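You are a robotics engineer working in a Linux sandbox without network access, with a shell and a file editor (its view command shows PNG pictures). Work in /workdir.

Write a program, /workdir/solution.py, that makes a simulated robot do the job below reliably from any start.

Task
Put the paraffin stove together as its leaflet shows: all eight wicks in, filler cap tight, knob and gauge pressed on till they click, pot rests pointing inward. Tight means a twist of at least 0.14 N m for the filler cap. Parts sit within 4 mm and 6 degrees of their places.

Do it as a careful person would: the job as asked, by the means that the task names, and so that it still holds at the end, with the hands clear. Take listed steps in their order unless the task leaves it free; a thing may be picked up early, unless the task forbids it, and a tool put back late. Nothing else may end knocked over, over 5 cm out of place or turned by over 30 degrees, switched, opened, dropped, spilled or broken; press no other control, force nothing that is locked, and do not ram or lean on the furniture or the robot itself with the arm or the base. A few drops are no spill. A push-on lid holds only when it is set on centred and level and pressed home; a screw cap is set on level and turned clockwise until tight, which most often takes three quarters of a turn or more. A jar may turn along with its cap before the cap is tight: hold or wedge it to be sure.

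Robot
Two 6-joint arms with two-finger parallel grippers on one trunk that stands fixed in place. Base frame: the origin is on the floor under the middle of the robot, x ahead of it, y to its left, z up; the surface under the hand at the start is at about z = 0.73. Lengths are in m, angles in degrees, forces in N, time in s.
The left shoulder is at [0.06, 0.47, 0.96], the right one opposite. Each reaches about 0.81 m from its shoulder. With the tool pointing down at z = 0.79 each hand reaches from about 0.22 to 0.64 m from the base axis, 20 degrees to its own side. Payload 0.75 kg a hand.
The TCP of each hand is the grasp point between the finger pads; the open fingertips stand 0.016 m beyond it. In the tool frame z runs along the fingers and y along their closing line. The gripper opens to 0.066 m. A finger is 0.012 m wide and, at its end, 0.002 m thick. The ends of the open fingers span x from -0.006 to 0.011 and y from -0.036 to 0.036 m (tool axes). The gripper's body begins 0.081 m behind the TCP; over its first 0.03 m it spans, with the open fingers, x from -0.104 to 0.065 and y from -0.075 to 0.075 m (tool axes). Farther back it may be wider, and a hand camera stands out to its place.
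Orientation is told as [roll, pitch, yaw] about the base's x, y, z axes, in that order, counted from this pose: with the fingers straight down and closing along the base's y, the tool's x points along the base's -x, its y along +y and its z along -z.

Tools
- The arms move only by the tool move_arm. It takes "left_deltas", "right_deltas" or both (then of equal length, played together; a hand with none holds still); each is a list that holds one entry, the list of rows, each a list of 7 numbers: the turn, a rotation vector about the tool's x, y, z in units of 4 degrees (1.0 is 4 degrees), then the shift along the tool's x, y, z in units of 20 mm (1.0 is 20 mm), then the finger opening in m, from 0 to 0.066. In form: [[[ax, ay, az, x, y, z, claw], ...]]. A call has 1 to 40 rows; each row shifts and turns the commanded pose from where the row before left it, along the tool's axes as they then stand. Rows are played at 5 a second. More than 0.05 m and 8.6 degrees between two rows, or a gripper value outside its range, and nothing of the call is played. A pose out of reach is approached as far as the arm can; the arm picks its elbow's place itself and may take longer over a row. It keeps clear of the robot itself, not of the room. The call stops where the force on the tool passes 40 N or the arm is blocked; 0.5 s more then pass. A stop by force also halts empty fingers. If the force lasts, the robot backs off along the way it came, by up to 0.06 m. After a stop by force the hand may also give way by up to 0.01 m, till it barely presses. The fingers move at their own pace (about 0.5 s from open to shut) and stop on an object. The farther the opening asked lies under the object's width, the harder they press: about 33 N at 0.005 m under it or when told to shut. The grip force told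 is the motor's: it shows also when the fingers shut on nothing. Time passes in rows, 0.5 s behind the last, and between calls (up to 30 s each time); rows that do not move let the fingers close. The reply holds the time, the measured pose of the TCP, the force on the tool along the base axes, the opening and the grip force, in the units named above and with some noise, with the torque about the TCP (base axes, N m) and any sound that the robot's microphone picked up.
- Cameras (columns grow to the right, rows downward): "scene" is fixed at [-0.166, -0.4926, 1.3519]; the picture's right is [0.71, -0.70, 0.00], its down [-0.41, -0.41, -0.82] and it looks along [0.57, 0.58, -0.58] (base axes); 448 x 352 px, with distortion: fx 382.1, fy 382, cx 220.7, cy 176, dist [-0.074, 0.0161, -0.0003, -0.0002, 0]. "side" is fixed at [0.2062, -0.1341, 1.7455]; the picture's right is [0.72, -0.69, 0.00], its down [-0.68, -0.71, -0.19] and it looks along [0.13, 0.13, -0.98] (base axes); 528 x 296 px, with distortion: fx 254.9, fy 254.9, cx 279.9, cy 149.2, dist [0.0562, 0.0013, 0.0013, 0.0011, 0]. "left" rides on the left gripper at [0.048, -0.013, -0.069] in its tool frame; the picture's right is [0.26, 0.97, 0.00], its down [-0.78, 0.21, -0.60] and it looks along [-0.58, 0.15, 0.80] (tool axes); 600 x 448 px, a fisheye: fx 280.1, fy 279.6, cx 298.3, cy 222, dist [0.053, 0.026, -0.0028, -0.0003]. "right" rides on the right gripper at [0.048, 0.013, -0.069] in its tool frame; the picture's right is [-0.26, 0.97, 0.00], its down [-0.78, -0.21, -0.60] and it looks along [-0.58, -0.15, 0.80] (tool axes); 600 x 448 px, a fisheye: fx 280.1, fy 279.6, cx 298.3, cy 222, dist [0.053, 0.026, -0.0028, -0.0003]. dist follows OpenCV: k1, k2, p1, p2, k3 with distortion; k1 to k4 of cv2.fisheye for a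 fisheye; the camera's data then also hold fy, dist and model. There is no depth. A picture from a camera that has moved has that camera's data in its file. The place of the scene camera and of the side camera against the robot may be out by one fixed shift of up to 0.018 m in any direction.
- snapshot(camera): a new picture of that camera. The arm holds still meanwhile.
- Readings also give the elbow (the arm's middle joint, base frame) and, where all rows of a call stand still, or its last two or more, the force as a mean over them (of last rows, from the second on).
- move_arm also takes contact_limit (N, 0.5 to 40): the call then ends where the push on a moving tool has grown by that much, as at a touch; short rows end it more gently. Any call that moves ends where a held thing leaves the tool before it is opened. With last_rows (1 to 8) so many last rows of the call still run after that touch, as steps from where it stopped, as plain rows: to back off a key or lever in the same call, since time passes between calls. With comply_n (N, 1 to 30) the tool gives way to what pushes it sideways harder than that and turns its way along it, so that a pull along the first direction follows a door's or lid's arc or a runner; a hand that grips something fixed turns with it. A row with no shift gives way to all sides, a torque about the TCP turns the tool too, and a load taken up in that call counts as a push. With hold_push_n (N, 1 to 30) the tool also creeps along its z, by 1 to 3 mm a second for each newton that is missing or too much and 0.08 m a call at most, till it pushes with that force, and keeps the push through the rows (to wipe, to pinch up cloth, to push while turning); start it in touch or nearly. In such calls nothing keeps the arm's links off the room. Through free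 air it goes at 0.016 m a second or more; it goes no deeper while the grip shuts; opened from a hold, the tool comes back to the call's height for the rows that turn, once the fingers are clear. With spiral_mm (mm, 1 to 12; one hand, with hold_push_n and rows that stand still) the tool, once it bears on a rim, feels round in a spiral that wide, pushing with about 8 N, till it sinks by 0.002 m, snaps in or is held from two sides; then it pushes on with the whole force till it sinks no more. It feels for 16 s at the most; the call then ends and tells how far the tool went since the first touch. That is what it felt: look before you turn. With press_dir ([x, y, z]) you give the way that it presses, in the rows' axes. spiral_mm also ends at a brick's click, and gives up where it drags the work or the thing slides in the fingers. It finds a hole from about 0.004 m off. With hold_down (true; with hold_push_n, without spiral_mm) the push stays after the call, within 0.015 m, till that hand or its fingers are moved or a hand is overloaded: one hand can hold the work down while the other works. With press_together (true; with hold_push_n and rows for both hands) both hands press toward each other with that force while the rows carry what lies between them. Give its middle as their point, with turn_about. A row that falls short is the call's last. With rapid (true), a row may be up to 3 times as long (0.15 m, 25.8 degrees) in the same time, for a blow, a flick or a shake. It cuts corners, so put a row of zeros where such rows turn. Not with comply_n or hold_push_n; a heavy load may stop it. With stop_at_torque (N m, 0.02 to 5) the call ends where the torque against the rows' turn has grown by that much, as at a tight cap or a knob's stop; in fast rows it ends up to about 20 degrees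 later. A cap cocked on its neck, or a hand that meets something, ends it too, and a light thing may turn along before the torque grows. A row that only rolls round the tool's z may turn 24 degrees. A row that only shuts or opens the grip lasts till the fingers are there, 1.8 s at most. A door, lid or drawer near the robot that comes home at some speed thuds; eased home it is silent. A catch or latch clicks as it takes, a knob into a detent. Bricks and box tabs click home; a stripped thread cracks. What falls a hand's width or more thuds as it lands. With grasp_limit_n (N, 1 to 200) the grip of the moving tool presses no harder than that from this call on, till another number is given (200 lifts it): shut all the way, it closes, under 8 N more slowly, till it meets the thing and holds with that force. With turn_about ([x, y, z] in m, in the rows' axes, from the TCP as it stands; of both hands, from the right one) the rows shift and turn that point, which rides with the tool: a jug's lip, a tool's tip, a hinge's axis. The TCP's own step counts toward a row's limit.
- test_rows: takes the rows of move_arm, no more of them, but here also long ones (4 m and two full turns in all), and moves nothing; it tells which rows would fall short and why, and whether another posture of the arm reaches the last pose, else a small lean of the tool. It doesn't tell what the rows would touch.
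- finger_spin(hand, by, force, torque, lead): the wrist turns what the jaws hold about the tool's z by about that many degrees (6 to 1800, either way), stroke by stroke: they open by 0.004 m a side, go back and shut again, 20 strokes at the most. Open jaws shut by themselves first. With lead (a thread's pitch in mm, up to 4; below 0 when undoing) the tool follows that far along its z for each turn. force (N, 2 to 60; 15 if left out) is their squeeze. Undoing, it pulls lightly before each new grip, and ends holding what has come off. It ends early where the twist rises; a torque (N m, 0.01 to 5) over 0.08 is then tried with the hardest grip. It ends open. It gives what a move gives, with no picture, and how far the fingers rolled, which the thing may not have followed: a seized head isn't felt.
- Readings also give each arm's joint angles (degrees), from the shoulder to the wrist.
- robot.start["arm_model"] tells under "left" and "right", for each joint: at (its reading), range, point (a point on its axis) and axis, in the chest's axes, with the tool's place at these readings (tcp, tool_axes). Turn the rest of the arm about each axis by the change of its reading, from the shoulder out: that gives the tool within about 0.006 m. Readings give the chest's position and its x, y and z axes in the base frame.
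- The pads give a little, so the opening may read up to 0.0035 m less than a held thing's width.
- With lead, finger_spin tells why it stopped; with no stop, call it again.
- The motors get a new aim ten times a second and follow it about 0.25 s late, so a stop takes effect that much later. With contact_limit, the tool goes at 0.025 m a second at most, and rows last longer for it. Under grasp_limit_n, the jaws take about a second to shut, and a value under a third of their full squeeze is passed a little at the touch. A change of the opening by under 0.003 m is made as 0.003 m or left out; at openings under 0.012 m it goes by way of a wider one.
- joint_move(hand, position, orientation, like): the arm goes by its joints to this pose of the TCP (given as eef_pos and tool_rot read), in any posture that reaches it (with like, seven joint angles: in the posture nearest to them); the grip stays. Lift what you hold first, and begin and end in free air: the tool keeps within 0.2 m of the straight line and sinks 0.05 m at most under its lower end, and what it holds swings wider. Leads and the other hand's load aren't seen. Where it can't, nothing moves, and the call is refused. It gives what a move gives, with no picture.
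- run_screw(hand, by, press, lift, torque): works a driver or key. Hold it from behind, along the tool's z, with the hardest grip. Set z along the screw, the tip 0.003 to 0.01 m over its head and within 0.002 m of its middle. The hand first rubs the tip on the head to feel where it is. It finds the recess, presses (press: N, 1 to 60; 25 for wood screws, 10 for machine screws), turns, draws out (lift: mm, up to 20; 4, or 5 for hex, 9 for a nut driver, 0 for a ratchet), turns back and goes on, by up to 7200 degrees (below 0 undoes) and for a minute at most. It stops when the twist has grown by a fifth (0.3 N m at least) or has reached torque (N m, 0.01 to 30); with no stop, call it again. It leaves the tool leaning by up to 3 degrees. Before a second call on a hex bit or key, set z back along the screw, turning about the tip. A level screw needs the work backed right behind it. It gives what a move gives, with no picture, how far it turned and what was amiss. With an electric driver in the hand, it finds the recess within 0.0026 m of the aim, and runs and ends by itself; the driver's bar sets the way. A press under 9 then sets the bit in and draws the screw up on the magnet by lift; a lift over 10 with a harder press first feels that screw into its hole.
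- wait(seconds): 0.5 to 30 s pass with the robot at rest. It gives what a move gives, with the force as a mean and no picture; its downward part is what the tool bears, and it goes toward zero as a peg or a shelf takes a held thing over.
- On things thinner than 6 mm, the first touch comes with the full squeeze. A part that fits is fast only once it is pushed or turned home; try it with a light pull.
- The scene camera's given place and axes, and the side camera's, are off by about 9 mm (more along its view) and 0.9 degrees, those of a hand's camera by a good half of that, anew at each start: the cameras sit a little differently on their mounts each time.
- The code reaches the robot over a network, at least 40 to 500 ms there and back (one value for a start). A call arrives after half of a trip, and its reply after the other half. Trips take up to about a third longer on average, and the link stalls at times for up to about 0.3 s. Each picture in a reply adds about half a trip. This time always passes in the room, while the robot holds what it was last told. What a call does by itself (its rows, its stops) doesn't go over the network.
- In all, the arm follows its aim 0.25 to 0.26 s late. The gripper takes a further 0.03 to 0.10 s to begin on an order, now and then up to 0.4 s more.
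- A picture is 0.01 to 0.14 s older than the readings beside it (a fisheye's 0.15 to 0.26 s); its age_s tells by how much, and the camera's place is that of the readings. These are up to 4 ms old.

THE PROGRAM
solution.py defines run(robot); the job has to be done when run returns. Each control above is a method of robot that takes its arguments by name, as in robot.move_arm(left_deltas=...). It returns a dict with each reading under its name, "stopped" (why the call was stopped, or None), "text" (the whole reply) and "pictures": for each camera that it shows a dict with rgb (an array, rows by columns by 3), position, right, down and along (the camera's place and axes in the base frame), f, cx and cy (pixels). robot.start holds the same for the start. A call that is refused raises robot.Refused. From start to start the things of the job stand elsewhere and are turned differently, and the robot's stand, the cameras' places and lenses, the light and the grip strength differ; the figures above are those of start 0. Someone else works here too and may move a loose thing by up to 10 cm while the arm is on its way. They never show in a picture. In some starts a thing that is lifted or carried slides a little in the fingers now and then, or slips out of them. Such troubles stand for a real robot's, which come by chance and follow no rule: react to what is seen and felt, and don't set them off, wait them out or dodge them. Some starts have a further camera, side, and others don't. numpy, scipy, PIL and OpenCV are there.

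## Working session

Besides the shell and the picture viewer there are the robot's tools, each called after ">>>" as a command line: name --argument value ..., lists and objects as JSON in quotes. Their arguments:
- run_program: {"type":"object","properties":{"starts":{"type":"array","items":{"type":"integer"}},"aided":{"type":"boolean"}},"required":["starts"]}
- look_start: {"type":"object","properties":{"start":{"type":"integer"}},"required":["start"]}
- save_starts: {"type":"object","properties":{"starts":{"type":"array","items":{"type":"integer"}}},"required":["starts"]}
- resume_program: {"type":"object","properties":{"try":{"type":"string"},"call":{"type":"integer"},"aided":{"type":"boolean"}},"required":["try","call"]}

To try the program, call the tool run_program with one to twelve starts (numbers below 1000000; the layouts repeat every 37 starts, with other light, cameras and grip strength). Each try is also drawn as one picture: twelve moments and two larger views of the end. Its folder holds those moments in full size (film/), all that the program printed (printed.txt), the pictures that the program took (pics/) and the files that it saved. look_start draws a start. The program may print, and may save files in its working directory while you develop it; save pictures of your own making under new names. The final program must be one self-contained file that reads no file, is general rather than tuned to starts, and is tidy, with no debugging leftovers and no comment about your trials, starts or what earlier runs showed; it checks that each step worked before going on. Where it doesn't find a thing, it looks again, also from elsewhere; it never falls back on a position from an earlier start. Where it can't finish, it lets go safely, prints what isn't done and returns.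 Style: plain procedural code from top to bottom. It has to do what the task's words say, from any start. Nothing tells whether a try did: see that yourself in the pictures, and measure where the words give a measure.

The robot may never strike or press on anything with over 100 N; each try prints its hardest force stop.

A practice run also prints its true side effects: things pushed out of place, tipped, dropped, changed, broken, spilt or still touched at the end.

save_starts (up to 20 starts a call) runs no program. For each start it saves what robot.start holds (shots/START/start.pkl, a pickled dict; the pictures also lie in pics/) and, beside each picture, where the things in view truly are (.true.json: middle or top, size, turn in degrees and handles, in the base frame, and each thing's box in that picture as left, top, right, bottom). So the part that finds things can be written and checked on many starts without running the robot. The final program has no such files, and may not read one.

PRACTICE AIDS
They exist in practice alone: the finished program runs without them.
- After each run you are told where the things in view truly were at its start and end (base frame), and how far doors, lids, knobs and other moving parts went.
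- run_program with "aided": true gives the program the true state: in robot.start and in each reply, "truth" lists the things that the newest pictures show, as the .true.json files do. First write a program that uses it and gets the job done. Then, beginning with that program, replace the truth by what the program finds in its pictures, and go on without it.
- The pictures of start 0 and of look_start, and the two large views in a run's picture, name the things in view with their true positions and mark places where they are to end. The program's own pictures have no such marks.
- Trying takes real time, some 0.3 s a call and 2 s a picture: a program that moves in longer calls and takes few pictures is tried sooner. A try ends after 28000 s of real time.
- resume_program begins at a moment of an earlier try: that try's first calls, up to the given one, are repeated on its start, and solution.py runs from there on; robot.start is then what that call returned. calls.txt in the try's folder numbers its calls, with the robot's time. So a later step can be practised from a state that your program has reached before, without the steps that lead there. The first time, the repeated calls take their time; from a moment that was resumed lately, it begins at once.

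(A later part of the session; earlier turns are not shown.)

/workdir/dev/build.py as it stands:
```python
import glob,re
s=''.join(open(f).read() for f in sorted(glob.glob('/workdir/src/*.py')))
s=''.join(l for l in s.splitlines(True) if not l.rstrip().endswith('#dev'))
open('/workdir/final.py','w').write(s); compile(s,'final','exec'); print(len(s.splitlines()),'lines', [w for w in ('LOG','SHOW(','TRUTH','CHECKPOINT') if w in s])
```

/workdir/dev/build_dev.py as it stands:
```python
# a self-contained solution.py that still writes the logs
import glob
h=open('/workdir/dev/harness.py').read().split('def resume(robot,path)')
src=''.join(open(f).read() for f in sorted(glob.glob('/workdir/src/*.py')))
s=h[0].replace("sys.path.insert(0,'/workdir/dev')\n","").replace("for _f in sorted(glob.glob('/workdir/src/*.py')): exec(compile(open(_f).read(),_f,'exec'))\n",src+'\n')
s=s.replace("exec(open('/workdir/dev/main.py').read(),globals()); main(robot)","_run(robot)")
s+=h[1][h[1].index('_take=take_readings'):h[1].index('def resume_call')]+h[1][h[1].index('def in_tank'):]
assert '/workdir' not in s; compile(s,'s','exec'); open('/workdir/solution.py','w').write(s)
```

```bash
cd /workdir && rm -rf src_056 && cp -r src src_056 && python3 dev/build.py && python3 dev/lint.py; python3 dev/build_dev.py && rm -rf runs/055_start{93,95,98,99,108,109,106}/views runs/0[0-3]*/views; df -h /workdir | tail -1; (while true; do free -m | awk '/Mem/{print $3}'; sleep 5; done > /tmp/mem.txt 2>&1 &)
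```

```text
2317 lines []
unused def run
unused local tank_outline view
unused local outline_from view
unused local outline_from view
unused attrs []
long lines []
no docstring []
/dev/vda        252G   34G   48G  41% /
```

>>> run_program --starts '[130,132,135,136,143,145,146,147,150,151,152,153]'

```text
start 130: the program ran to its end; ended at 1970 s after 1088 calls; force stops 0; side effects: none; picture: runs/056_start130/film.png
truly, at the start (base frame, m): stove tank middle [0.56, 0.213, 0.78], turned 80.0 degrees; stove wick middle [0.295, 0.04, 0.767], turned 21.0 degrees; stove wick middle [0.329, 0.053, 0.767], turned 21.0 degrees; stove wick middle [0.308, 0.006, 0.767], turned 21.0 degrees; stove wick middle [0.342, 0.019, 0.767], turned 21.0 degrees; stove wick middle [0.321, -0.027, 0.767], turned 21.0 degrees; stove wick middle [0.355, -0.014, 0.767], turned 21.0 degrees; stove wick middle [0.334, -0.061, 0.767], turned 21.0 degrees; stove wick middle [0.367, -0.048, 0.767], turned 21.0 degrees; inner sleeve middle [0.318, 0.119, 0.767], turned 4.0 degrees; outer sleeve middle [0.404, 0.412, 0.764], turned 85.0 degrees; heat shield middle [0.576, 0.419, 0.774], turned -88.0 degrees; flame spreader middle [0.275, 0.403, 0.743], turned -164.0 degrees; pot rest middle [0.451, -0.031, 0.819], turned -76.0 degrees; pot rest middle [0.492, -0.02, 0.819], turned -76.0 degrees; pot rest middle [0.532, -0.01, 0.819], turned -76.0 degrees
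truly, at the end (base frame, m): stove tank middle [0.343, 0.207, 0.78], turned 89.0 degrees; stove wick middle [0.355, 0.175, 0.817], turned 25.0 degrees; stove wick middle [0.312, 0.221, 0.817], turned 30.0 degrees; stove wick middle [0.331, 0.239, 0.817], turned 12.0 degrees; inner sleeve middle [0.343, 0.208, 0.859], turned 2.0 degrees; outer sleeve middle [0.343, 0.207, 0.856], turned 7.0 degrees; heat shield middle [0.343, 0.208, 0.866], turned -120.0 degrees; flame spreader middle [0.343, 0.208, 0.9], turned 164.0 degrees; pot rest middle [0.283, 0.209, 0.859], turned 179.0 degrees; pot rest middle [0.344, 0.267, 0.859], turned 89.0 degrees; pot rest middle [0.341, 0.147, 0.86], turned -91.0 degrees; pot rest middle [0.403, 0.206, 0.86], turned -1.0 degrees; filler cap middle [0.413, 0.274, 0.796], turned 62.0 degrees; wick knob middle [0.41, 0.138, 0.797], turned 111.0 degrees; fuel gauge middle [0.277, 0.277, 0.797], turned -81.0 degrees; mill bridge middle [0.3, -0.375, 0.736], turned -90.0 degrees
Trying again: the inner sleeve is not where it was.
The stove is put together.
calls 1088 clock 1970.1 cpu 96

start 132: the program ran to its end; ended at 2080 s after 1025 calls; force stops 0; side effects: none; picture: runs/056_start132/film.png
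truly, at the start (base frame, m): stove tank middle [0.51, 0.071, 0.78], turned -92.0 degrees; stove wick middle [0.337, -0.069, 0.767], turned 0.0 degrees; stove wick middle [0.373, -0.069, 0.767], turned 0.0 degrees; stove wick middle [0.337, -0.105, 0.767], turned 0.0 degrees; stove wick middle [0.373, -0.105, 0.767], turned 0.0 degrees; stove wick middle [0.337, -0.141, 0.767], turned 0.0 degrees; stove wick middle [0.373, -0.141, 0.767], turned 0.0 degrees; stove wick middle [0.337, -0.177, 0.767], turned 0.0 degrees; stove wick middle [0.373, -0.177, 0.767], turned 0.0 degrees; inner sleeve middle [0.291, 0.327, 0.767], turned -18.0 degrees; outer sleeve middle [0.394, 0.29, 0.764], turned -1.0 degrees; heat shield middle [0.606, 0.312, 0.774], turned 101.0 degrees; flame spreader middle [0.308, 0.155, 0.743], turned -10.0 degrees; pot rest middle [0.43, -0.154, 0.819], turned -87.0 degrees; pot rest middle [0.472, -0.152, 0.819], turned -87.0 degrees; pot rest middle [0.514, -0.149, 0.819], turned -87.0 degrees
truly, at the end (base frame, m): stove tank middle [0.361, 0.073, 0.78], turned -86.0 degrees; stove wick middle [0.371, 0.105, 0.817], turned -40.0 degrees; inner sleeve middle [0.361, 0.073, 0.859], turned -43.0 degrees; outer sleeve middle [0.36, 0.074, 0.856], turned -11.0 degrees; heat shield middle [0.361, 0.073, 0.866], turned 91.0 degrees; flame spreader middle [0.361, 0.073, 0.9], turned -20.0 degrees; pot rest middle [0.358, 0.134, 0.86], turned 95.0 degrees; pot rest middle [0.421, 0.078, 0.86], turned 4.0 degrees; pot rest middle [0.3, 0.07, 0.86], turned -176.0 degrees; pot rest middle [0.365, 0.013, 0.86], turned -86.0 degrees; filler cap middle [0.297, 0.001, 0.796], turned -162.0 degrees; wick knob middle [0.288, 0.137, 0.797], turned -97.0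 degrees; fuel gauge middle [0.433, 0.01, 0.797], turned -65.0 degrees; feed worm middle [0.315, -0.375, 0.75], turned -90.0 degrees; cloves pot middle [0.32, 0.539, 0.758], turned -90.0 degrees; mill bridge middle [0.3, -0.525, 0.736], turned -90.0 degrees
The stove is put together.
calls 1025 clock 2079.7 cpu 86

start 135: the program ran to its end; ended at 1840 s after 991 calls; force stops 0; side effects: none; picture: runs/056_start135/film.png
truly, at the start (base frame, m): stove tank middle [0.513, 0.019, 0.78], turned -88.0 degrees; stove wick middle [0.391, -0.133, 0.767], turned -5.0 degrees; stove wick middle [0.426, -0.136, 0.767], turned -5.0 degrees; stove wick middle [0.388, -0.169, 0.767], turned -5.0 degrees; stove wick middle [0.424, -0.171, 0.767], turned -5.0 degrees; stove wick middle [0.385, -0.204, 0.767], turned -5.0 degrees; stove wick middle [0.421, -0.207, 0.767], turned -5.0 degrees; stove wick middle [0.382, -0.24, 0.767], turned -5.0 degrees; stove wick middle [0.418, -0.243, 0.767], turned -5.0 degrees; inner sleeve middle [0.304, 0.284, 0.767], turned 121.0 degrees; outer sleeve middle [0.427, 0.294, 0.764], turned 26.0 degrees; heat shield middle [0.575, 0.297, 0.774], turned -92.0 degrees; flame spreader middle [0.349, 0.127, 0.743], turned 11.0 degrees; pot rest middle [0.492, -0.177, 0.819], turned -88.0 degrees; pot rest middle [0.534, -0.175, 0.819], turned -88.0 degrees; pot rest middle [0.576, -0.174, 0.819], turned -88.0 degrees
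truly, at the end (base frame, m): stove tank middle [0.381, 0.041, 0.78], turned -85.0 degrees; stove wick middle [0.351, 0.026, 0.817], turned 3.0 degrees; stove wick middle [0.413, 0.031, 0.817], turned -42.0 degrees; stove wick middle [0.39, 0.073, 0.817], turned -23.0 degrees; stove wick middle [0.365, 0.071, 0.817], turned -22.0 degrees; inner sleeve middle [0.38, 0.04, 0.859], turned 68.0 degrees; outer sleeve middle [0.38, 0.04, 0.856], turned -28.0 degrees; heat shield middle [0.38, 0.041, 0.866], turned -162.0 degrees; flame spreader middle [0.38, 0.041, 0.9], turned -44.0 degrees; pot rest middle [0.376, 0.101, 0.86], turned 96.0 degrees; pot rest middle [0.441, 0.046, 0.86], turned 5.0 degrees; pot rest middle [0.321, 0.035, 0.86], turned -175.0 degrees; pot rest middle [0.386, -0.02, 0.86], turned -84.0 degrees; filler cap middle [0.319, -0.033, 0.796], turned 131.0 degrees; wick knob middle [0.307, 0.103, 0.797], turned 37.0 degrees; fuel gauge middle [0.454, -0.021, 0.797], turned -145.0 degrees
The stove is put together.
calls 991 clock 1840.4 cpu 79

start 136: the program ran to its end; ended at 2061 s after 1047 calls; force stops 0; side effects: none; picture: runs/056_start136/film.png
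truly, at the start (base frame, m): stove tank middle [0.544, 0.005, 0.78], turned -93.0 degrees; stove wick middle [0.275, -0.137, 0.767], turned 17.0 degrees; stove wick middle [0.309, -0.126, 0.767], turned 17.0 degrees; stove wick middle [0.285, -0.171, 0.767], turned 17.0 degrees; stove wick middle [0.32, -0.161, 0.767], turned 17.0 degrees; stove wick middle [0.296, -0.206, 0.767], turned 17.0 degrees; stove wick middle [0.33, -0.195, 0.767], turned 17.0 degrees; stove wick middle [0.306, -0.24, 0.767], turned 17.0 degrees; stove wick middle [0.341, -0.23, 0.767], turned 17.0 degrees; inner sleeve middle [0.382, 0.076, 0.767], turned -12.0 degrees; outer sleeve middle [0.408, 0.274, 0.764], turned 141.0 degrees; heat shield middle [0.59, 0.285, 0.774], turned 130.0 degrees; flame spreader middle [0.261, 0.071, 0.743], turned -5.0 degrees; pot rest middle [0.536, -0.215, 0.819], turned -90.0 degrees; pot rest middle [0.578, -0.215, 0.819], turned -90.0 degrees; pot rest middle [0.62, -0.215, 0.819], turned -90.0 degrees
truly, at the end (base frame, m): stove tank middle [0.361, 0.037, 0.78], turned -88.0 degrees; stove wick middle [0.393, 0.025, 0.817], turned -29.0 degrees; stove wick middle [0.392, 0.051, 0.817], turned -28.0 degrees; stove wick middle [0.329, 0.049, 0.817], turned -4.0 degrees; stove wick middle [0.373, 0.068, 0.817], turned -26.0 degrees; stove wick middle [0.347, 0.068, 0.817], turned -13.0 degrees; inner sleeve middle [0.361, 0.037, 0.859], turned -12.0 degrees; outer sleeve middle [0.36, 0.038, 0.856], turned 99.0 degrees; heat shield middle [0.361, 0.038, 0.866], turned 87.0 degrees; flame spreader middle [0.362, 0.036, 0.9], turned -47.0 degrees; pot rest middle [0.36, 0.098, 0.86], turned 95.0 degrees; pot rest middle [0.421, 0.04, 0.86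], turned 2.0 degrees; pot rest middle [0.3, 0.035, 0.86], turned -178.0 degrees; pot rest middle [0.363, -0.023, 0.859], turned -88.0 degrees; filler cap middle [0.296, -0.033, 0.796], turned -151.0 degrees; wick knob middle [0.291, 0.103, 0.797], turned -24.0 degrees
The stove is put together.
calls 1047 clock 2060.9 cpu 77

start 143: the program ran to its end; ended at 2181 s after 1058 calls; force stops 0; side effects: none; picture: runs/056_start143/film.png
truly, at the start (base frame, m): stove tank middle [0.565, 0.006, 0.78], turned -6.0 degrees; stove wick middle [0.329, -0.126, 0.767], turned 3.0 degrees; stove wick middle [0.365, -0.124, 0.767], turned 3.0 degrees; stove wick middle [0.331, -0.162, 0.767], turned 3.0 degrees; stove wick middle [0.367, -0.16, 0.767], turned 3.0 degrees; stove wick middle [0.332, -0.198, 0.767], turned 3.0 degrees; stove wick middle [0.368, -0.196, 0.767], turned 3.0 degrees; stove wick middle [0.334, -0.234, 0.767], turned 3.0 degrees; stove wick middle [0.37, -0.232, 0.767], turned 3.0 degrees; inner sleeve middle [0.299, 0.263, 0.767], turned 97.0 degrees; outer sleeve middle [0.402, 0.227, 0.764], turned 80.0 degrees; heat shield middle [0.573, 0.208, 0.774], turned -1.0 degrees; flame spreader middle [0.397, 0.077, 0.743], turned 12.0 degrees; pot rest middle [0.44, -0.178, 0.819], turned -103.0 degrees; pot rest middle [0.481, -0.187, 0.819], turned -103.0 degrees; pot rest middle [0.522, -0.197, 0.819], turned -103.0 degrees
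truly, at the end (base frame, m): stove tank middle [0.343, 0.103, 0.78], turned 0.0 degrees; stove wick middle [0.356, 0.134, 0.817], turned -24.0 degrees; inner sleeve middle [0.343, 0.102, 0.859], turned 82.0 degrees; outer sleeve middle [0.344, 0.103, 0.856], turned 16.0 degrees; heat shield middle [0.343, 0.102, 0.866], turned -48.0 degrees; flame spreader middle [0.343, 0.102, 0.9], turned 1.0 degrees; pot rest middle [0.344, 0.163, 0.86], turned 90.0 degrees; pot rest middle [0.283, 0.103, 0.859], turned 180.0 degrees; pot rest middle [0.404, 0.103, 0.86], turned 0.0 degrees; pot rest middle [0.343, 0.043, 0.859], turned -90.0 degrees; filler cap middle [0.411, 0.034, 0.796], turned 139.0 degrees; wick knob middle [0.275, 0.035, 0.797], turned 140.0 degrees; fuel gauge middle [0.412, 0.17, 0.797], turned -102.0 degrees; cloves pot middle [0.32, 0.489, 0.758], turned -90.0 degrees; feed worm middle [0.315, -0.425, 0.75], turned -90.0 degrees; grinding burr middle [0.315, -0.335, 0.737], turned -90.0 degrees
The stove is put together.
calls 1058 clock 2181.0 cpu 86

start 145: the program ran to its end; ended at 2431 s after 1229 calls; force stops 0; side effects: none; picture: runs/056_start145/film.png
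truly, at the start (base frame, m): stove tank middle [0.548, 0.115, 0.78], turned -72.0 degrees; stove wick middle [0.337, -0.019, 0.767], turned 0.0 degrees; stove wick middle [0.373, -0.019, 0.767], turned 0.0 degrees; stove wick middle [0.337, -0.055, 0.767], turned 0.0 degrees; stove wick middle [0.373, -0.055, 0.767], turned 0.0 degrees; stove wick middle [0.337, -0.091, 0.767], turned 0.0 degrees; stove wick middle [0.373, -0.091, 0.767], turned 0.0 degrees; stove wick middle [0.337, -0.127, 0.767], turned 0.0 degrees; stove wick middle [0.373, -0.127, 0.767], turned 0.0 degrees; inner sleeve middle [0.343, 0.27, 0.767], turned 98.0 degrees; outer sleeve middle [0.488, 0.319, 0.764], turned -61.0 degrees; heat shield middle [0.68, 0.423, 0.774], turned 130.0 degrees; flame spreader middle [0.349, 0.151, 0.743], turned -27.0 degrees; pot rest middle [0.478, -0.109, 0.819], turned -96.0 degrees; pot rest middle [0.52, -0.114, 0.819], turned -96.0 degrees; pot rest middle [0.562, -0.118, 0.819], turned -96.0 degrees
truly, at the end (base frame, m): stove tank middle [0.442, 0.155, 0.78], turned -71.0 degrees; stove wick middle [0.416, 0.133, 0.817], turned 22.0 degrees; inner sleeve middle [0.441, 0.154, 0.859], turned 86.0 degrees; outer sleeve middle [0.441, 0.155, 0.856], turned -72.0 degrees; heat shield middle [0.441, 0.155, 0.866], turned 28.0 degrees; flame spreader middle [0.441, 0.155, 0.9], turned -67.0 degrees; pot rest middle [0.499, 0.174, 0.859], turned 19.0 degrees; pot rest middle [0.422, 0.211, 0.86], turned 109.0 degrees; pot rest middle [0.385, 0.135, 0.859], turned -161.0 degrees; pot rest middle [0.461, 0.097, 0.86], turned -71.0 degrees; filler cap middle [0.399, 0.068, 0.796], turned 167.0 degrees; wick knob middle [0.356, 0.197, 0.797], turned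 -159.0 degrees; fuel gauge middle [0.528, 0.112, 0.797], turned 51.0 degrees; feed worm middle [0.315, -0.325, 0.75], turned -90.0 degrees; mill bridge middle [0.3, -0.475, 0.736], turned -90.0 degrees; grinding plate middle [0.385, -0.475, 0.736], turned -90.0 degrees
Trying again: the tank is not where it was.
Trying again: the left arm was stopped: stopped in row 9 (left hand): the held thing left the tool; the commanded pose is now the measured one.
The stove is put together.
calls 1229 clock 2430.9 cpu 115

start 146: the program ran to its end; ended at 1859 s after 961 calls; force stops 0; side effects: none; picture: runs/056_start146/film.png
truly, at the start (base frame, m): stove tank middle [0.531, -0.021, 0.78], turned -104.0 degrees; stove wick middle [0.274, -0.175, 0.767], turned 15.0 degrees; stove wick middle [0.309, -0.165, 0.767], turned 15.0 degrees; stove wick middle [0.284, -0.209, 0.767], turned 15.0 degrees; stove wick middle [0.319, -0.2, 0.767], turned 15.0 degrees; stove wick middle [0.293, -0.244, 0.767], turned 15.0 degrees; stove wick middle [0.328, -0.234, 0.767], turned 15.0 degrees; stove wick middle [0.303, -0.279, 0.767], turned 15.0 degrees; stove wick middle [0.338, -0.269, 0.767], turned 15.0 degrees; inner sleeve middle [0.355, 0.238, 0.767], turned 156.0 degrees; outer sleeve middle [0.452, 0.177, 0.764], turned 85.0 degrees; heat shield middle [0.611, 0.201, 0.774], turned -32.0 degrees; flame spreader middle [0.29, -0.076, 0.743], turned 163.0 degrees; pot rest middle [0.452, -0.247, 0.819], turned -76.0 degrees; pot rest middle [0.493, -0.237, 0.819], turned -76.0 degrees; pot rest middle [0.534, -0.226, 0.819], turned -76.0 degrees
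truly, at the end (base frame, m): stove tank middle [0.37, 0.03, 0.78], turned -98.0 degrees; inner sleeve middle [0.37, 0.03, 0.859], turned 118.0 degrees; outer sleeve middle [0.37, 0.029, 0.856], turned 91.0 degrees; heat shield middle [0.371, 0.031, 0.866], turned -40.0 degrees; flame spreader middle [0.37, 0.03, 0.9], turned 170.0 degrees; pot rest middle [0.43, 0.02, 0.86], turned -8.0 degrees; pot rest middle [0.379, 0.089, 0.86], turned 82.0 degrees; pot rest middle [0.311, 0.038, 0.859], turned 172.0 degrees; pot rest middle [0.361, -0.03, 0.86], turned -98.0 degrees; filler cap middle [0.293, -0.028, 0.796], turned -63.0 degrees; wick knob middle [0.313, 0.107, 0.797], turned -126.0 degrees; fuel gauge middle [0.427, -0.048, 0.797], turned 127.0 degrees; cloves pot middle [0.32, 0.439, 0.758], turned -90.0 degrees; pepper pot middle [0.32, 0.501, 0.758], turned -90.0 degrees; feed worm middle [0.315, -0.475, 0.75], turned -90.0 degrees; grinding burr middle [0.315, -0.385, 0.737], turned -90.0 degrees
The stove is put together.
calls 961 clock 1858.8 cpu 78

start 147: the program ran to its end; ended at 2801 s after 1363 calls; force stops 0; side effects: none; picture: runs/056_start147/film.png
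truly, at the start (base frame, m): stove tank middle [0.517, 0.1, 0.78], turned -77.0 degrees; stove wick middle [0.358, -0.098, 0.767], turned 2.0 degrees; stove wick middle [0.394, -0.097, 0.767], turned 2.0 degrees; stove wick middle [0.359, -0.134, 0.767], turned 2.0 degrees; stove wick middle [0.395, -0.133, 0.767], turned 2.0 degrees; stove wick middle [0.36, -0.17, 0.767], turned 2.0 degrees; stove wick middle [0.396, -0.169, 0.767], turned 2.0 degrees; stove wick middle [0.361, -0.206, 0.767], turned 2.0 degrees; stove wick middle [0.397, -0.205, 0.767], turned 2.0 degrees; inner sleeve middle [0.292, 0.348, 0.767], turned -64.0 degrees; outer sleeve middle [0.42, 0.317, 0.764], turned 7.0 degrees; heat shield middle [0.563, 0.365, 0.774], turned 76.0 degrees; flame spreader middle [0.312, 0.223, 0.743], turned 117.0 degrees; pot rest middle [0.49, -0.137, 0.819], turned -72.0 degrees; pot rest middle [0.53, -0.124, 0.819], turned -72.0 degrees; pot rest middle [0.57, -0.111, 0.819], turned -72.0 degrees
truly, at the end (base frame, m): stove tank middle [0.362, 0.054, 0.78], turned -70.0 degrees; stove wick middle [0.363, 0.088, 0.817], turned 66.0 degrees; stove wick middle [0.385, 0.029, 0.817], turned 42.0 degrees; inner sleeve middle [0.362, 0.055, 0.859], turned -89.0 degrees; outer sleeve middle [0.362, 0.054, 0.856], turned -17.0 degrees; heat shield middle [0.361, 0.055, 0.866], turned 22.0 degrees; flame spreader middle [0.362, 0.056, 0.9], turned 112.0 degrees; pot rest middle [0.382, -0.002, 0.859], turned -70.0 degrees; pot rest middle [0.419, 0.075, 0.86], turned 20.0 degrees; pot rest middle [0.341, 0.111, 0.86], turned 110.0 degrees; pot rest middle [0.305, 0.034, 0.86], turned -160.0 degrees; filler cap middle [0.321, -0.033, 0.796], turned -62.0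 degrees; wick knob middle [0.275, 0.095, 0.797], turned -53.0 degrees; fuel gauge middle [0.449, 0.014, 0.797], turned -137.0 degrees; feed worm middle [0.315, -0.375, 0.75], turned -90.0 degrees; cloves pot middle [0.32, 0.539, 0.758], turned -90.0 degrees
Trying again: the right arm was stopped: stopped in row 10 (right hand): the held thing left the tool; the commanded pose is now the measured one.
Trying again: the right arm was stopped: stopped in row 9 (right hand): the held thing left the tool; the commanded pose is now the measured one.
The stove is put together.
calls 1363 clock 2801.4 cpu 191

start 150: the program ran to its end; ended at 2182 s after 1082 calls; force stops 0; side effects: none; picture: runs/056_start150/film.png
truly, at the start (base frame, m): stove tank middle [0.564, 0.057, 0.78], turned 91.0 degrees; stove wick middle [0.356, -0.105, 0.767], turned -1.0 degrees; stove wick middle [0.392, -0.105, 0.767], turned -1.0 degrees; stove wick middle [0.355, -0.141, 0.767], turned -1.0 degrees; stove wick middle [0.391, -0.141, 0.767], turned -1.0 degrees; stove wick middle [0.355, -0.177, 0.767], turned -1.0 degrees; stove wick middle [0.391, -0.177, 0.767], turned -1.0 degrees; stove wick middle [0.354, -0.213, 0.767], turned -1.0 degrees; stove wick middle [0.39, -0.213, 0.767], turned -1.0 degrees; inner sleeve middle [0.389, 0.293, 0.767], turned -1.0 degrees; outer sleeve middle [0.492, 0.262, 0.764], turned 5.0 degrees; heat shield middle [0.64, 0.242, 0.774], turned 5.0 degrees; flame spreader middle [0.387, 0.192, 0.743], turned 132.0 degrees; pot rest middle [0.522, -0.23, 0.819], turned -88.0 degrees; pot rest middle [0.564, -0.229, 0.819], turned -88.0 degrees; pot rest middle [0.606, -0.227, 0.819], turned -88.0 degrees
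truly, at the end (base frame, m): stove tank middle [0.393, 0.046, 0.78], turned 97.0 degrees; stove wick middle [0.365, 0.029, 0.817], turned -12.0 degrees; stove wick middle [0.424, 0.063, 0.817], turned -54.0 degrees; inner sleeve middle [0.393, 0.046, 0.859], turned 3.0 degrees; outer sleeve middle [0.393, 0.046, 0.856], turned -47.0 degrees; heat shield middle [0.393, 0.046, 0.866], turned 0.0 degrees; flame spreader middle [0.393, 0.046, 0.9], turned 167.0 degrees; pot rest middle [0.453, 0.053, 0.859], turned 7.0 degrees; pot rest middle [0.386, 0.106, 0.859], turned 97.0 degrees; pot rest middle [0.334, 0.038, 0.859], turned -173.0 degrees; pot rest middle [0.401, -0.014, 0.86], turned -83.0 degrees; filler cap middle [0.452, 0.122, 0.796], turned 84.0 degrees; wick knob middle [0.47, -0.013, 0.797], turned 96.0 degrees; fuel gauge middle [0.317, 0.105, 0.797], turned 96.0 degrees; cloves pot middle [0.37, 0.489, 0.758], turned -90.0 degrees; feed worm middle [0.365, -0.425, 0.75], turned -90.0 degrees
Trying again: the tank is not where it was.
Trying again: the left arm was stopped: stopped in row 5 (left hand): the held thing left the tool; the commanded pose is now the measured one.
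The stove is put together.
calls 1082 clock 2182.2 cpu 100

start 151: the program ran to its end; ended at 2259 s after 1157 calls; force stops 0; side effects: none; picture: runs/056_start151/film.png
truly, at the start (base frame, m): stove tank middle [0.522, 0.017, 0.78], turned 91.0 degrees; stove wick middle [0.285, -0.081, 0.767], turned 19.0 degrees; stove wick middle [0.319, -0.069, 0.767], turned 19.0 degrees; stove wick middle [0.297, -0.115, 0.767], turned 19.0 degrees; stove wick middle [0.331, -0.103, 0.767], turned 19.0 degrees; stove wick middle [0.309, -0.149, 0.767], turned 19.0 degrees; stove wick middle [0.343, -0.137, 0.767], turned 19.0 degrees; stove wick middle [0.321, -0.183, 0.767], turned 19.0 degrees; stove wick middle [0.355, -0.171, 0.767], turned 19.0 degrees; inner sleeve middle [0.281, 0.227, 0.767], turned 89.0 degrees; outer sleeve middle [0.43, 0.255, 0.764], turned 0.0 degrees; heat shield middle [0.592, 0.227, 0.774], turned -117.0 degrees; flame spreader middle [0.309, 0.124, 0.743], turned 160.0 degrees; pot rest middle [0.458, -0.223, 0.819], turned -70.0 degrees; pot rest middle [0.497, -0.208, 0.819], turned -70.0 degrees; pot rest middle [0.536, -0.194, 0.819], turned -70.0 degrees
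truly, at the end (base frame, m): stove tank middle [0.36, 0.083, 0.78], turned 84.0 degrees; stove wick middle [0.327, 0.073, 0.817], turned 38.0 degrees; stove wick middle [0.35, 0.115, 0.817], turned 26.0 degrees; stove wick middle [0.33, 0.099, 0.817], turned -1.0 degrees; stove wick middle [0.392, 0.092, 0.817], turned 51.0 degrees; inner sleeve middle [0.359, 0.083, 0.859], turned 83.0 degrees; outer sleeve middle [0.359, 0.082, 0.856], turned -36.0 degrees; heat shield middle [0.359, 0.083, 0.866], turned -109.0 degrees; flame spreader middle [0.358, 0.084, 0.9], turned 171.0 degrees; pot rest middle [0.299, 0.089, 0.86], turned 174.0 degrees; pot rest middle [0.366, 0.143, 0.86], turned 84.0 degrees; pot rest middle [0.42, 0.077, 0.86], turned -5.0 degrees; pot rest middle [0.354, 0.023, 0.859], turned -96.0 degrees; filler cap middle [0.434, 0.144, 0.796], turned -1.0 degrees; wick knob middle [0.421, 0.008, 0.797], turned -125.0 degrees; fuel gauge middle [0.299, 0.157, 0.797], turned 105.0 degrees
The stove is put together.
calls 1157 clock 2259.0 cpu 91

start 152: the program ran to its end; ended at 2017 s after 1080 calls; force stops 0; side effects: none; picture: runs/056_start152/film.png
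truly, at the start (base frame, m): stove tank middle [0.489, -0.016, 0.78], turned -84.0 degrees; stove wick middle [0.295, -0.227, 0.767], turned 35.0 degrees; stove wick middle [0.324, -0.206, 0.767], turned 35.0 degrees; stove wick middle [0.316, -0.256, 0.767], turned 35.0 degrees; stove wick middle [0.345, -0.236, 0.767], turned 35.0 degrees; stove wick middle [0.337, -0.286, 0.767], turned 35.0 degrees; stove wick middle [0.366, -0.265, 0.767], turned 35.0 degrees; stove wick middle [0.357, -0.315, 0.767], turned 35.0 degrees; stove wick middle [0.387, -0.294, 0.767], turned 35.0 degrees; inner sleeve middle [0.283, 0.026, 0.767], turned -106.0 degrees; outer sleeve middle [0.45, 0.235, 0.764], turned 79.0 degrees; heat shield middle [0.592, 0.184, 0.774], turned 81.0 degrees; flame spreader middle [0.286, 0.123, 0.743], turned -177.0 degrees; pot rest middle [0.462, -0.203, 0.819], turned -101.0 degrees; pot rest middle [0.503, -0.21, 0.819], turned -101.0 degrees; pot rest middle [0.545, -0.218, 0.819], turned -101.0 degrees
truly, at the end (base frame, m): stove tank middle [0.36, 0.007, 0.78], turned -97.0 degrees; stove wick middle [0.376, 0.037, 0.817], turned 110.0 degrees; inner sleeve middle [0.359, 0.007, 0.859], turned -141.0 degrees; outer sleeve middle [0.361, 0.007, 0.856], turned 116.0 degrees; heat shield middle [0.359, 0.007, 0.866], turned 45.0 degrees; flame spreader middle [0.359, 0.007, 0.9], turned -67.0 degrees; pot rest middle [0.367, 0.067, 0.859], turned 83.0 degrees; pot rest middle [0.42, 0.0, 0.86], turned -7.0 degrees; pot rest middle [0.3, 0.014, 0.86], turned 173.0 degrees; pot rest middle [0.353, -0.053, 0.86], turned -97.0 degrees; filler cap middle [0.284, -0.052, 0.796], turned 80.0 degrees; wick knob middle [0.3, 0.083, 0.797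], turned -2.0 degrees; fuel gauge middle [0.42, -0.068, 0.797], turned -106.0 degrees; cloves pot middle [0.32, 0.439, 0.758], turned -90.0 degrees; pepper pot middle [0.32, 0.501, 0.758], turned -90.0 degrees; feed worm middle [0.315, -0.475, 0.75], turned -90.0 degrees
Trying again: the flame spreader is not where it was.
The stove is put together.
calls 1080 clock 2016.8 cpu 92

start 153: the program ran to its end; ended at 2137 s after 1075 calls; force stops 0; side effects: none; picture: runs/056_start153/film.png
truly, at the start (base frame, m): stove tank middle [0.557, 0.057, 0.78], turned 93.0 degrees; stove wick middle [0.347, -0.064, 0.767], turned -14.0 degrees; stove wick middle [0.382, -0.073, 0.767], turned -14.0 degrees; stove wick middle [0.338, -0.099, 0.767], turned -14.0 degrees; stove wick middle [0.373, -0.108, 0.767], turned -14.0 degrees; stove wick middle [0.329, -0.134, 0.767], turned -14.0 degrees; stove wick middle [0.364, -0.143, 0.767], turned -14.0 degrees; stove wick middle [0.321, -0.169, 0.767], turned -14.0 degrees; stove wick middle [0.356, -0.178, 0.767], turned -14.0 degrees; inner sleeve middle [0.383, 0.016, 0.767], turned -31.0 degrees; outer sleeve middle [0.372, 0.243, 0.764], turned 104.0 degrees; heat shield middle [0.604, 0.305, 0.774], turned 75.0 degrees; flame spreader middle [0.268, 0.252, 0.743], turned -82.0 degrees; pot rest middle [0.468, -0.13, 0.819], turned -113.0 degrees; pot rest middle [0.507, -0.147, 0.819], turned -113.0 degrees; pot rest middle [0.545, -0.163, 0.819], turned -113.0 degrees
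truly, at the end (base frame, m): stove tank middle [0.338, 0.084, 0.78], turned 97.0 degrees; stove wick middle [0.355, 0.055, 0.817], turned -11.0 degrees; stove wick middle [0.347, 0.117, 0.817], turned -52.0 degrees; inner sleeve middle [0.337, 0.084, 0.859], turned 6.0 degrees; outer sleeve middle [0.337, 0.085, 0.856], turned 80.0 degrees; heat shield middle [0.337, 0.084, 0.866], turned 53.0 degrees; flame spreader middle [0.337, 0.084, 0.9], turned -91.0 degrees; pot rest middle [0.33, 0.144, 0.859], turned 97.0 degrees; pot rest middle [0.397, 0.092, 0.86], turned 7.0 degrees; pot rest middle [0.278, 0.076, 0.859], turned -173.0 degrees; pot rest middle [0.346, 0.024, 0.86], turned -83.0 degrees; filler cap middle [0.396, 0.16, 0.796], turned 104.0 degrees; wick knob middle [0.414, 0.025, 0.797], turned 96.0 degrees; fuel gauge middle [0.261, 0.143, 0.797], turned -2.0 degrees; feed worm middle [0.315, -0.375, 0.75], turned -90.0 degrees; cloves pot middle [0.32, 0.539, 0.758], turned -90.0 degrees
The stove is put together.
calls 1075 clock 2137.3 cpu 82
```

```bash
cd /workdir; sort -n /tmp/mem.txt | tail -1; ps -eo pid,args | grep -i "free -m\|sleep 5" | grep -v grep; grep TROUBLE runs/056*/log.txt | cut -c1-170; for d in runs/056_*; do echo $d "snaps: $(grep -c 'heard: snap' $d/texts.txt)" "twist: $(grep twist $d/log.txt | tail -1)" "other sounds: $(grep -o 'heard: [a-z ]*' $d/texts.txt | sort | uniq -c | tr '\n' ' ')"; done
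```

```text
1676
32044 sleep 5
runs/056_start130/log.txt:  61 TROUBLE the inner sleeve is not where it was 
runs/056_start145/log.txt: 172 TROUBLE the tank is not where it was 
runs/056_start145/log.txt:1013 TROUBLE the left arm was stopped: stopped in row 9 (left hand): the held thing left the tool; the commanded pose is now the measured one 
runs/056_start147/log.txt: 782 TROUBLE the right arm was stopped: stopped in row 10 (right hand): the held thing left the tool; the commanded pose is now the measured one
runs/056_start147/log.txt:1167 TROUBLE the right arm was stopped: stopped in row 9 (right hand): the held thing left the tool; the commanded pose is now the measured one 
runs/056_start150/log.txt: 125 TROUBLE the tank is not where it was 
runs/056_start150/log.txt: 706 TROUBLE the left arm was stopped: stopped in row 5 (left hand): the held thing left the tool; the commanded pose is now the measured one 
runs/056_start152/log.txt:  61 TROUBLE the flame spreader is not where it was 
runs/056_start130 snaps: 2 twist:  282    twist 0.59 0.05 other sounds:       2 heard: snap 
runs/056_start132 snaps: 2 twist:  212    twist 0.44999999999999996 0.02 other sounds:       2 heard: snap 
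runs/056_start135 snaps: 2 twist:  220    twist 0.41000000000000003 0.09 other sounds:       2 heard: snap 
runs/056_start136 snaps: 2 twist:  243    twist 0.48 0.06 other sounds:       2 heard: snap 
runs/056_start143 snaps: 2 twist:  271    twist 0.5299999999999999 0.1 other sounds:       2 heard: snap 
runs/056_start145 snaps: 2 twist:  298    twist 0.34 0.09 other sounds:       2 heard: snap 
runs/056_start146 snaps: 2 twist:  229    twist 0.45999999999999996 0.08 other sounds:       2 heard: snap 
runs/056_start147 snaps: 2 twist:  215    twist 0.58 0.07 other sounds:       2 heard: snap 
runs/056_start150 snaps: 2 twist:  256    twist 0.41000000000000003 0.09 other sounds:       2 heard: snap 
runs/056_start151 snaps: 2 twist:  226    twist 0.35000000000000003 0.11 other sounds:       2 heard: snap 
runs/056_start152 snaps: 2 twist:  259    twist 0.47000000000000003 0.1 other sounds:       2 heard: snap 
runs/056_start153 snaps: 2 twist:  271    twist 0.41000000000000003 0.07 other sounds:       2 heard: snap 
```

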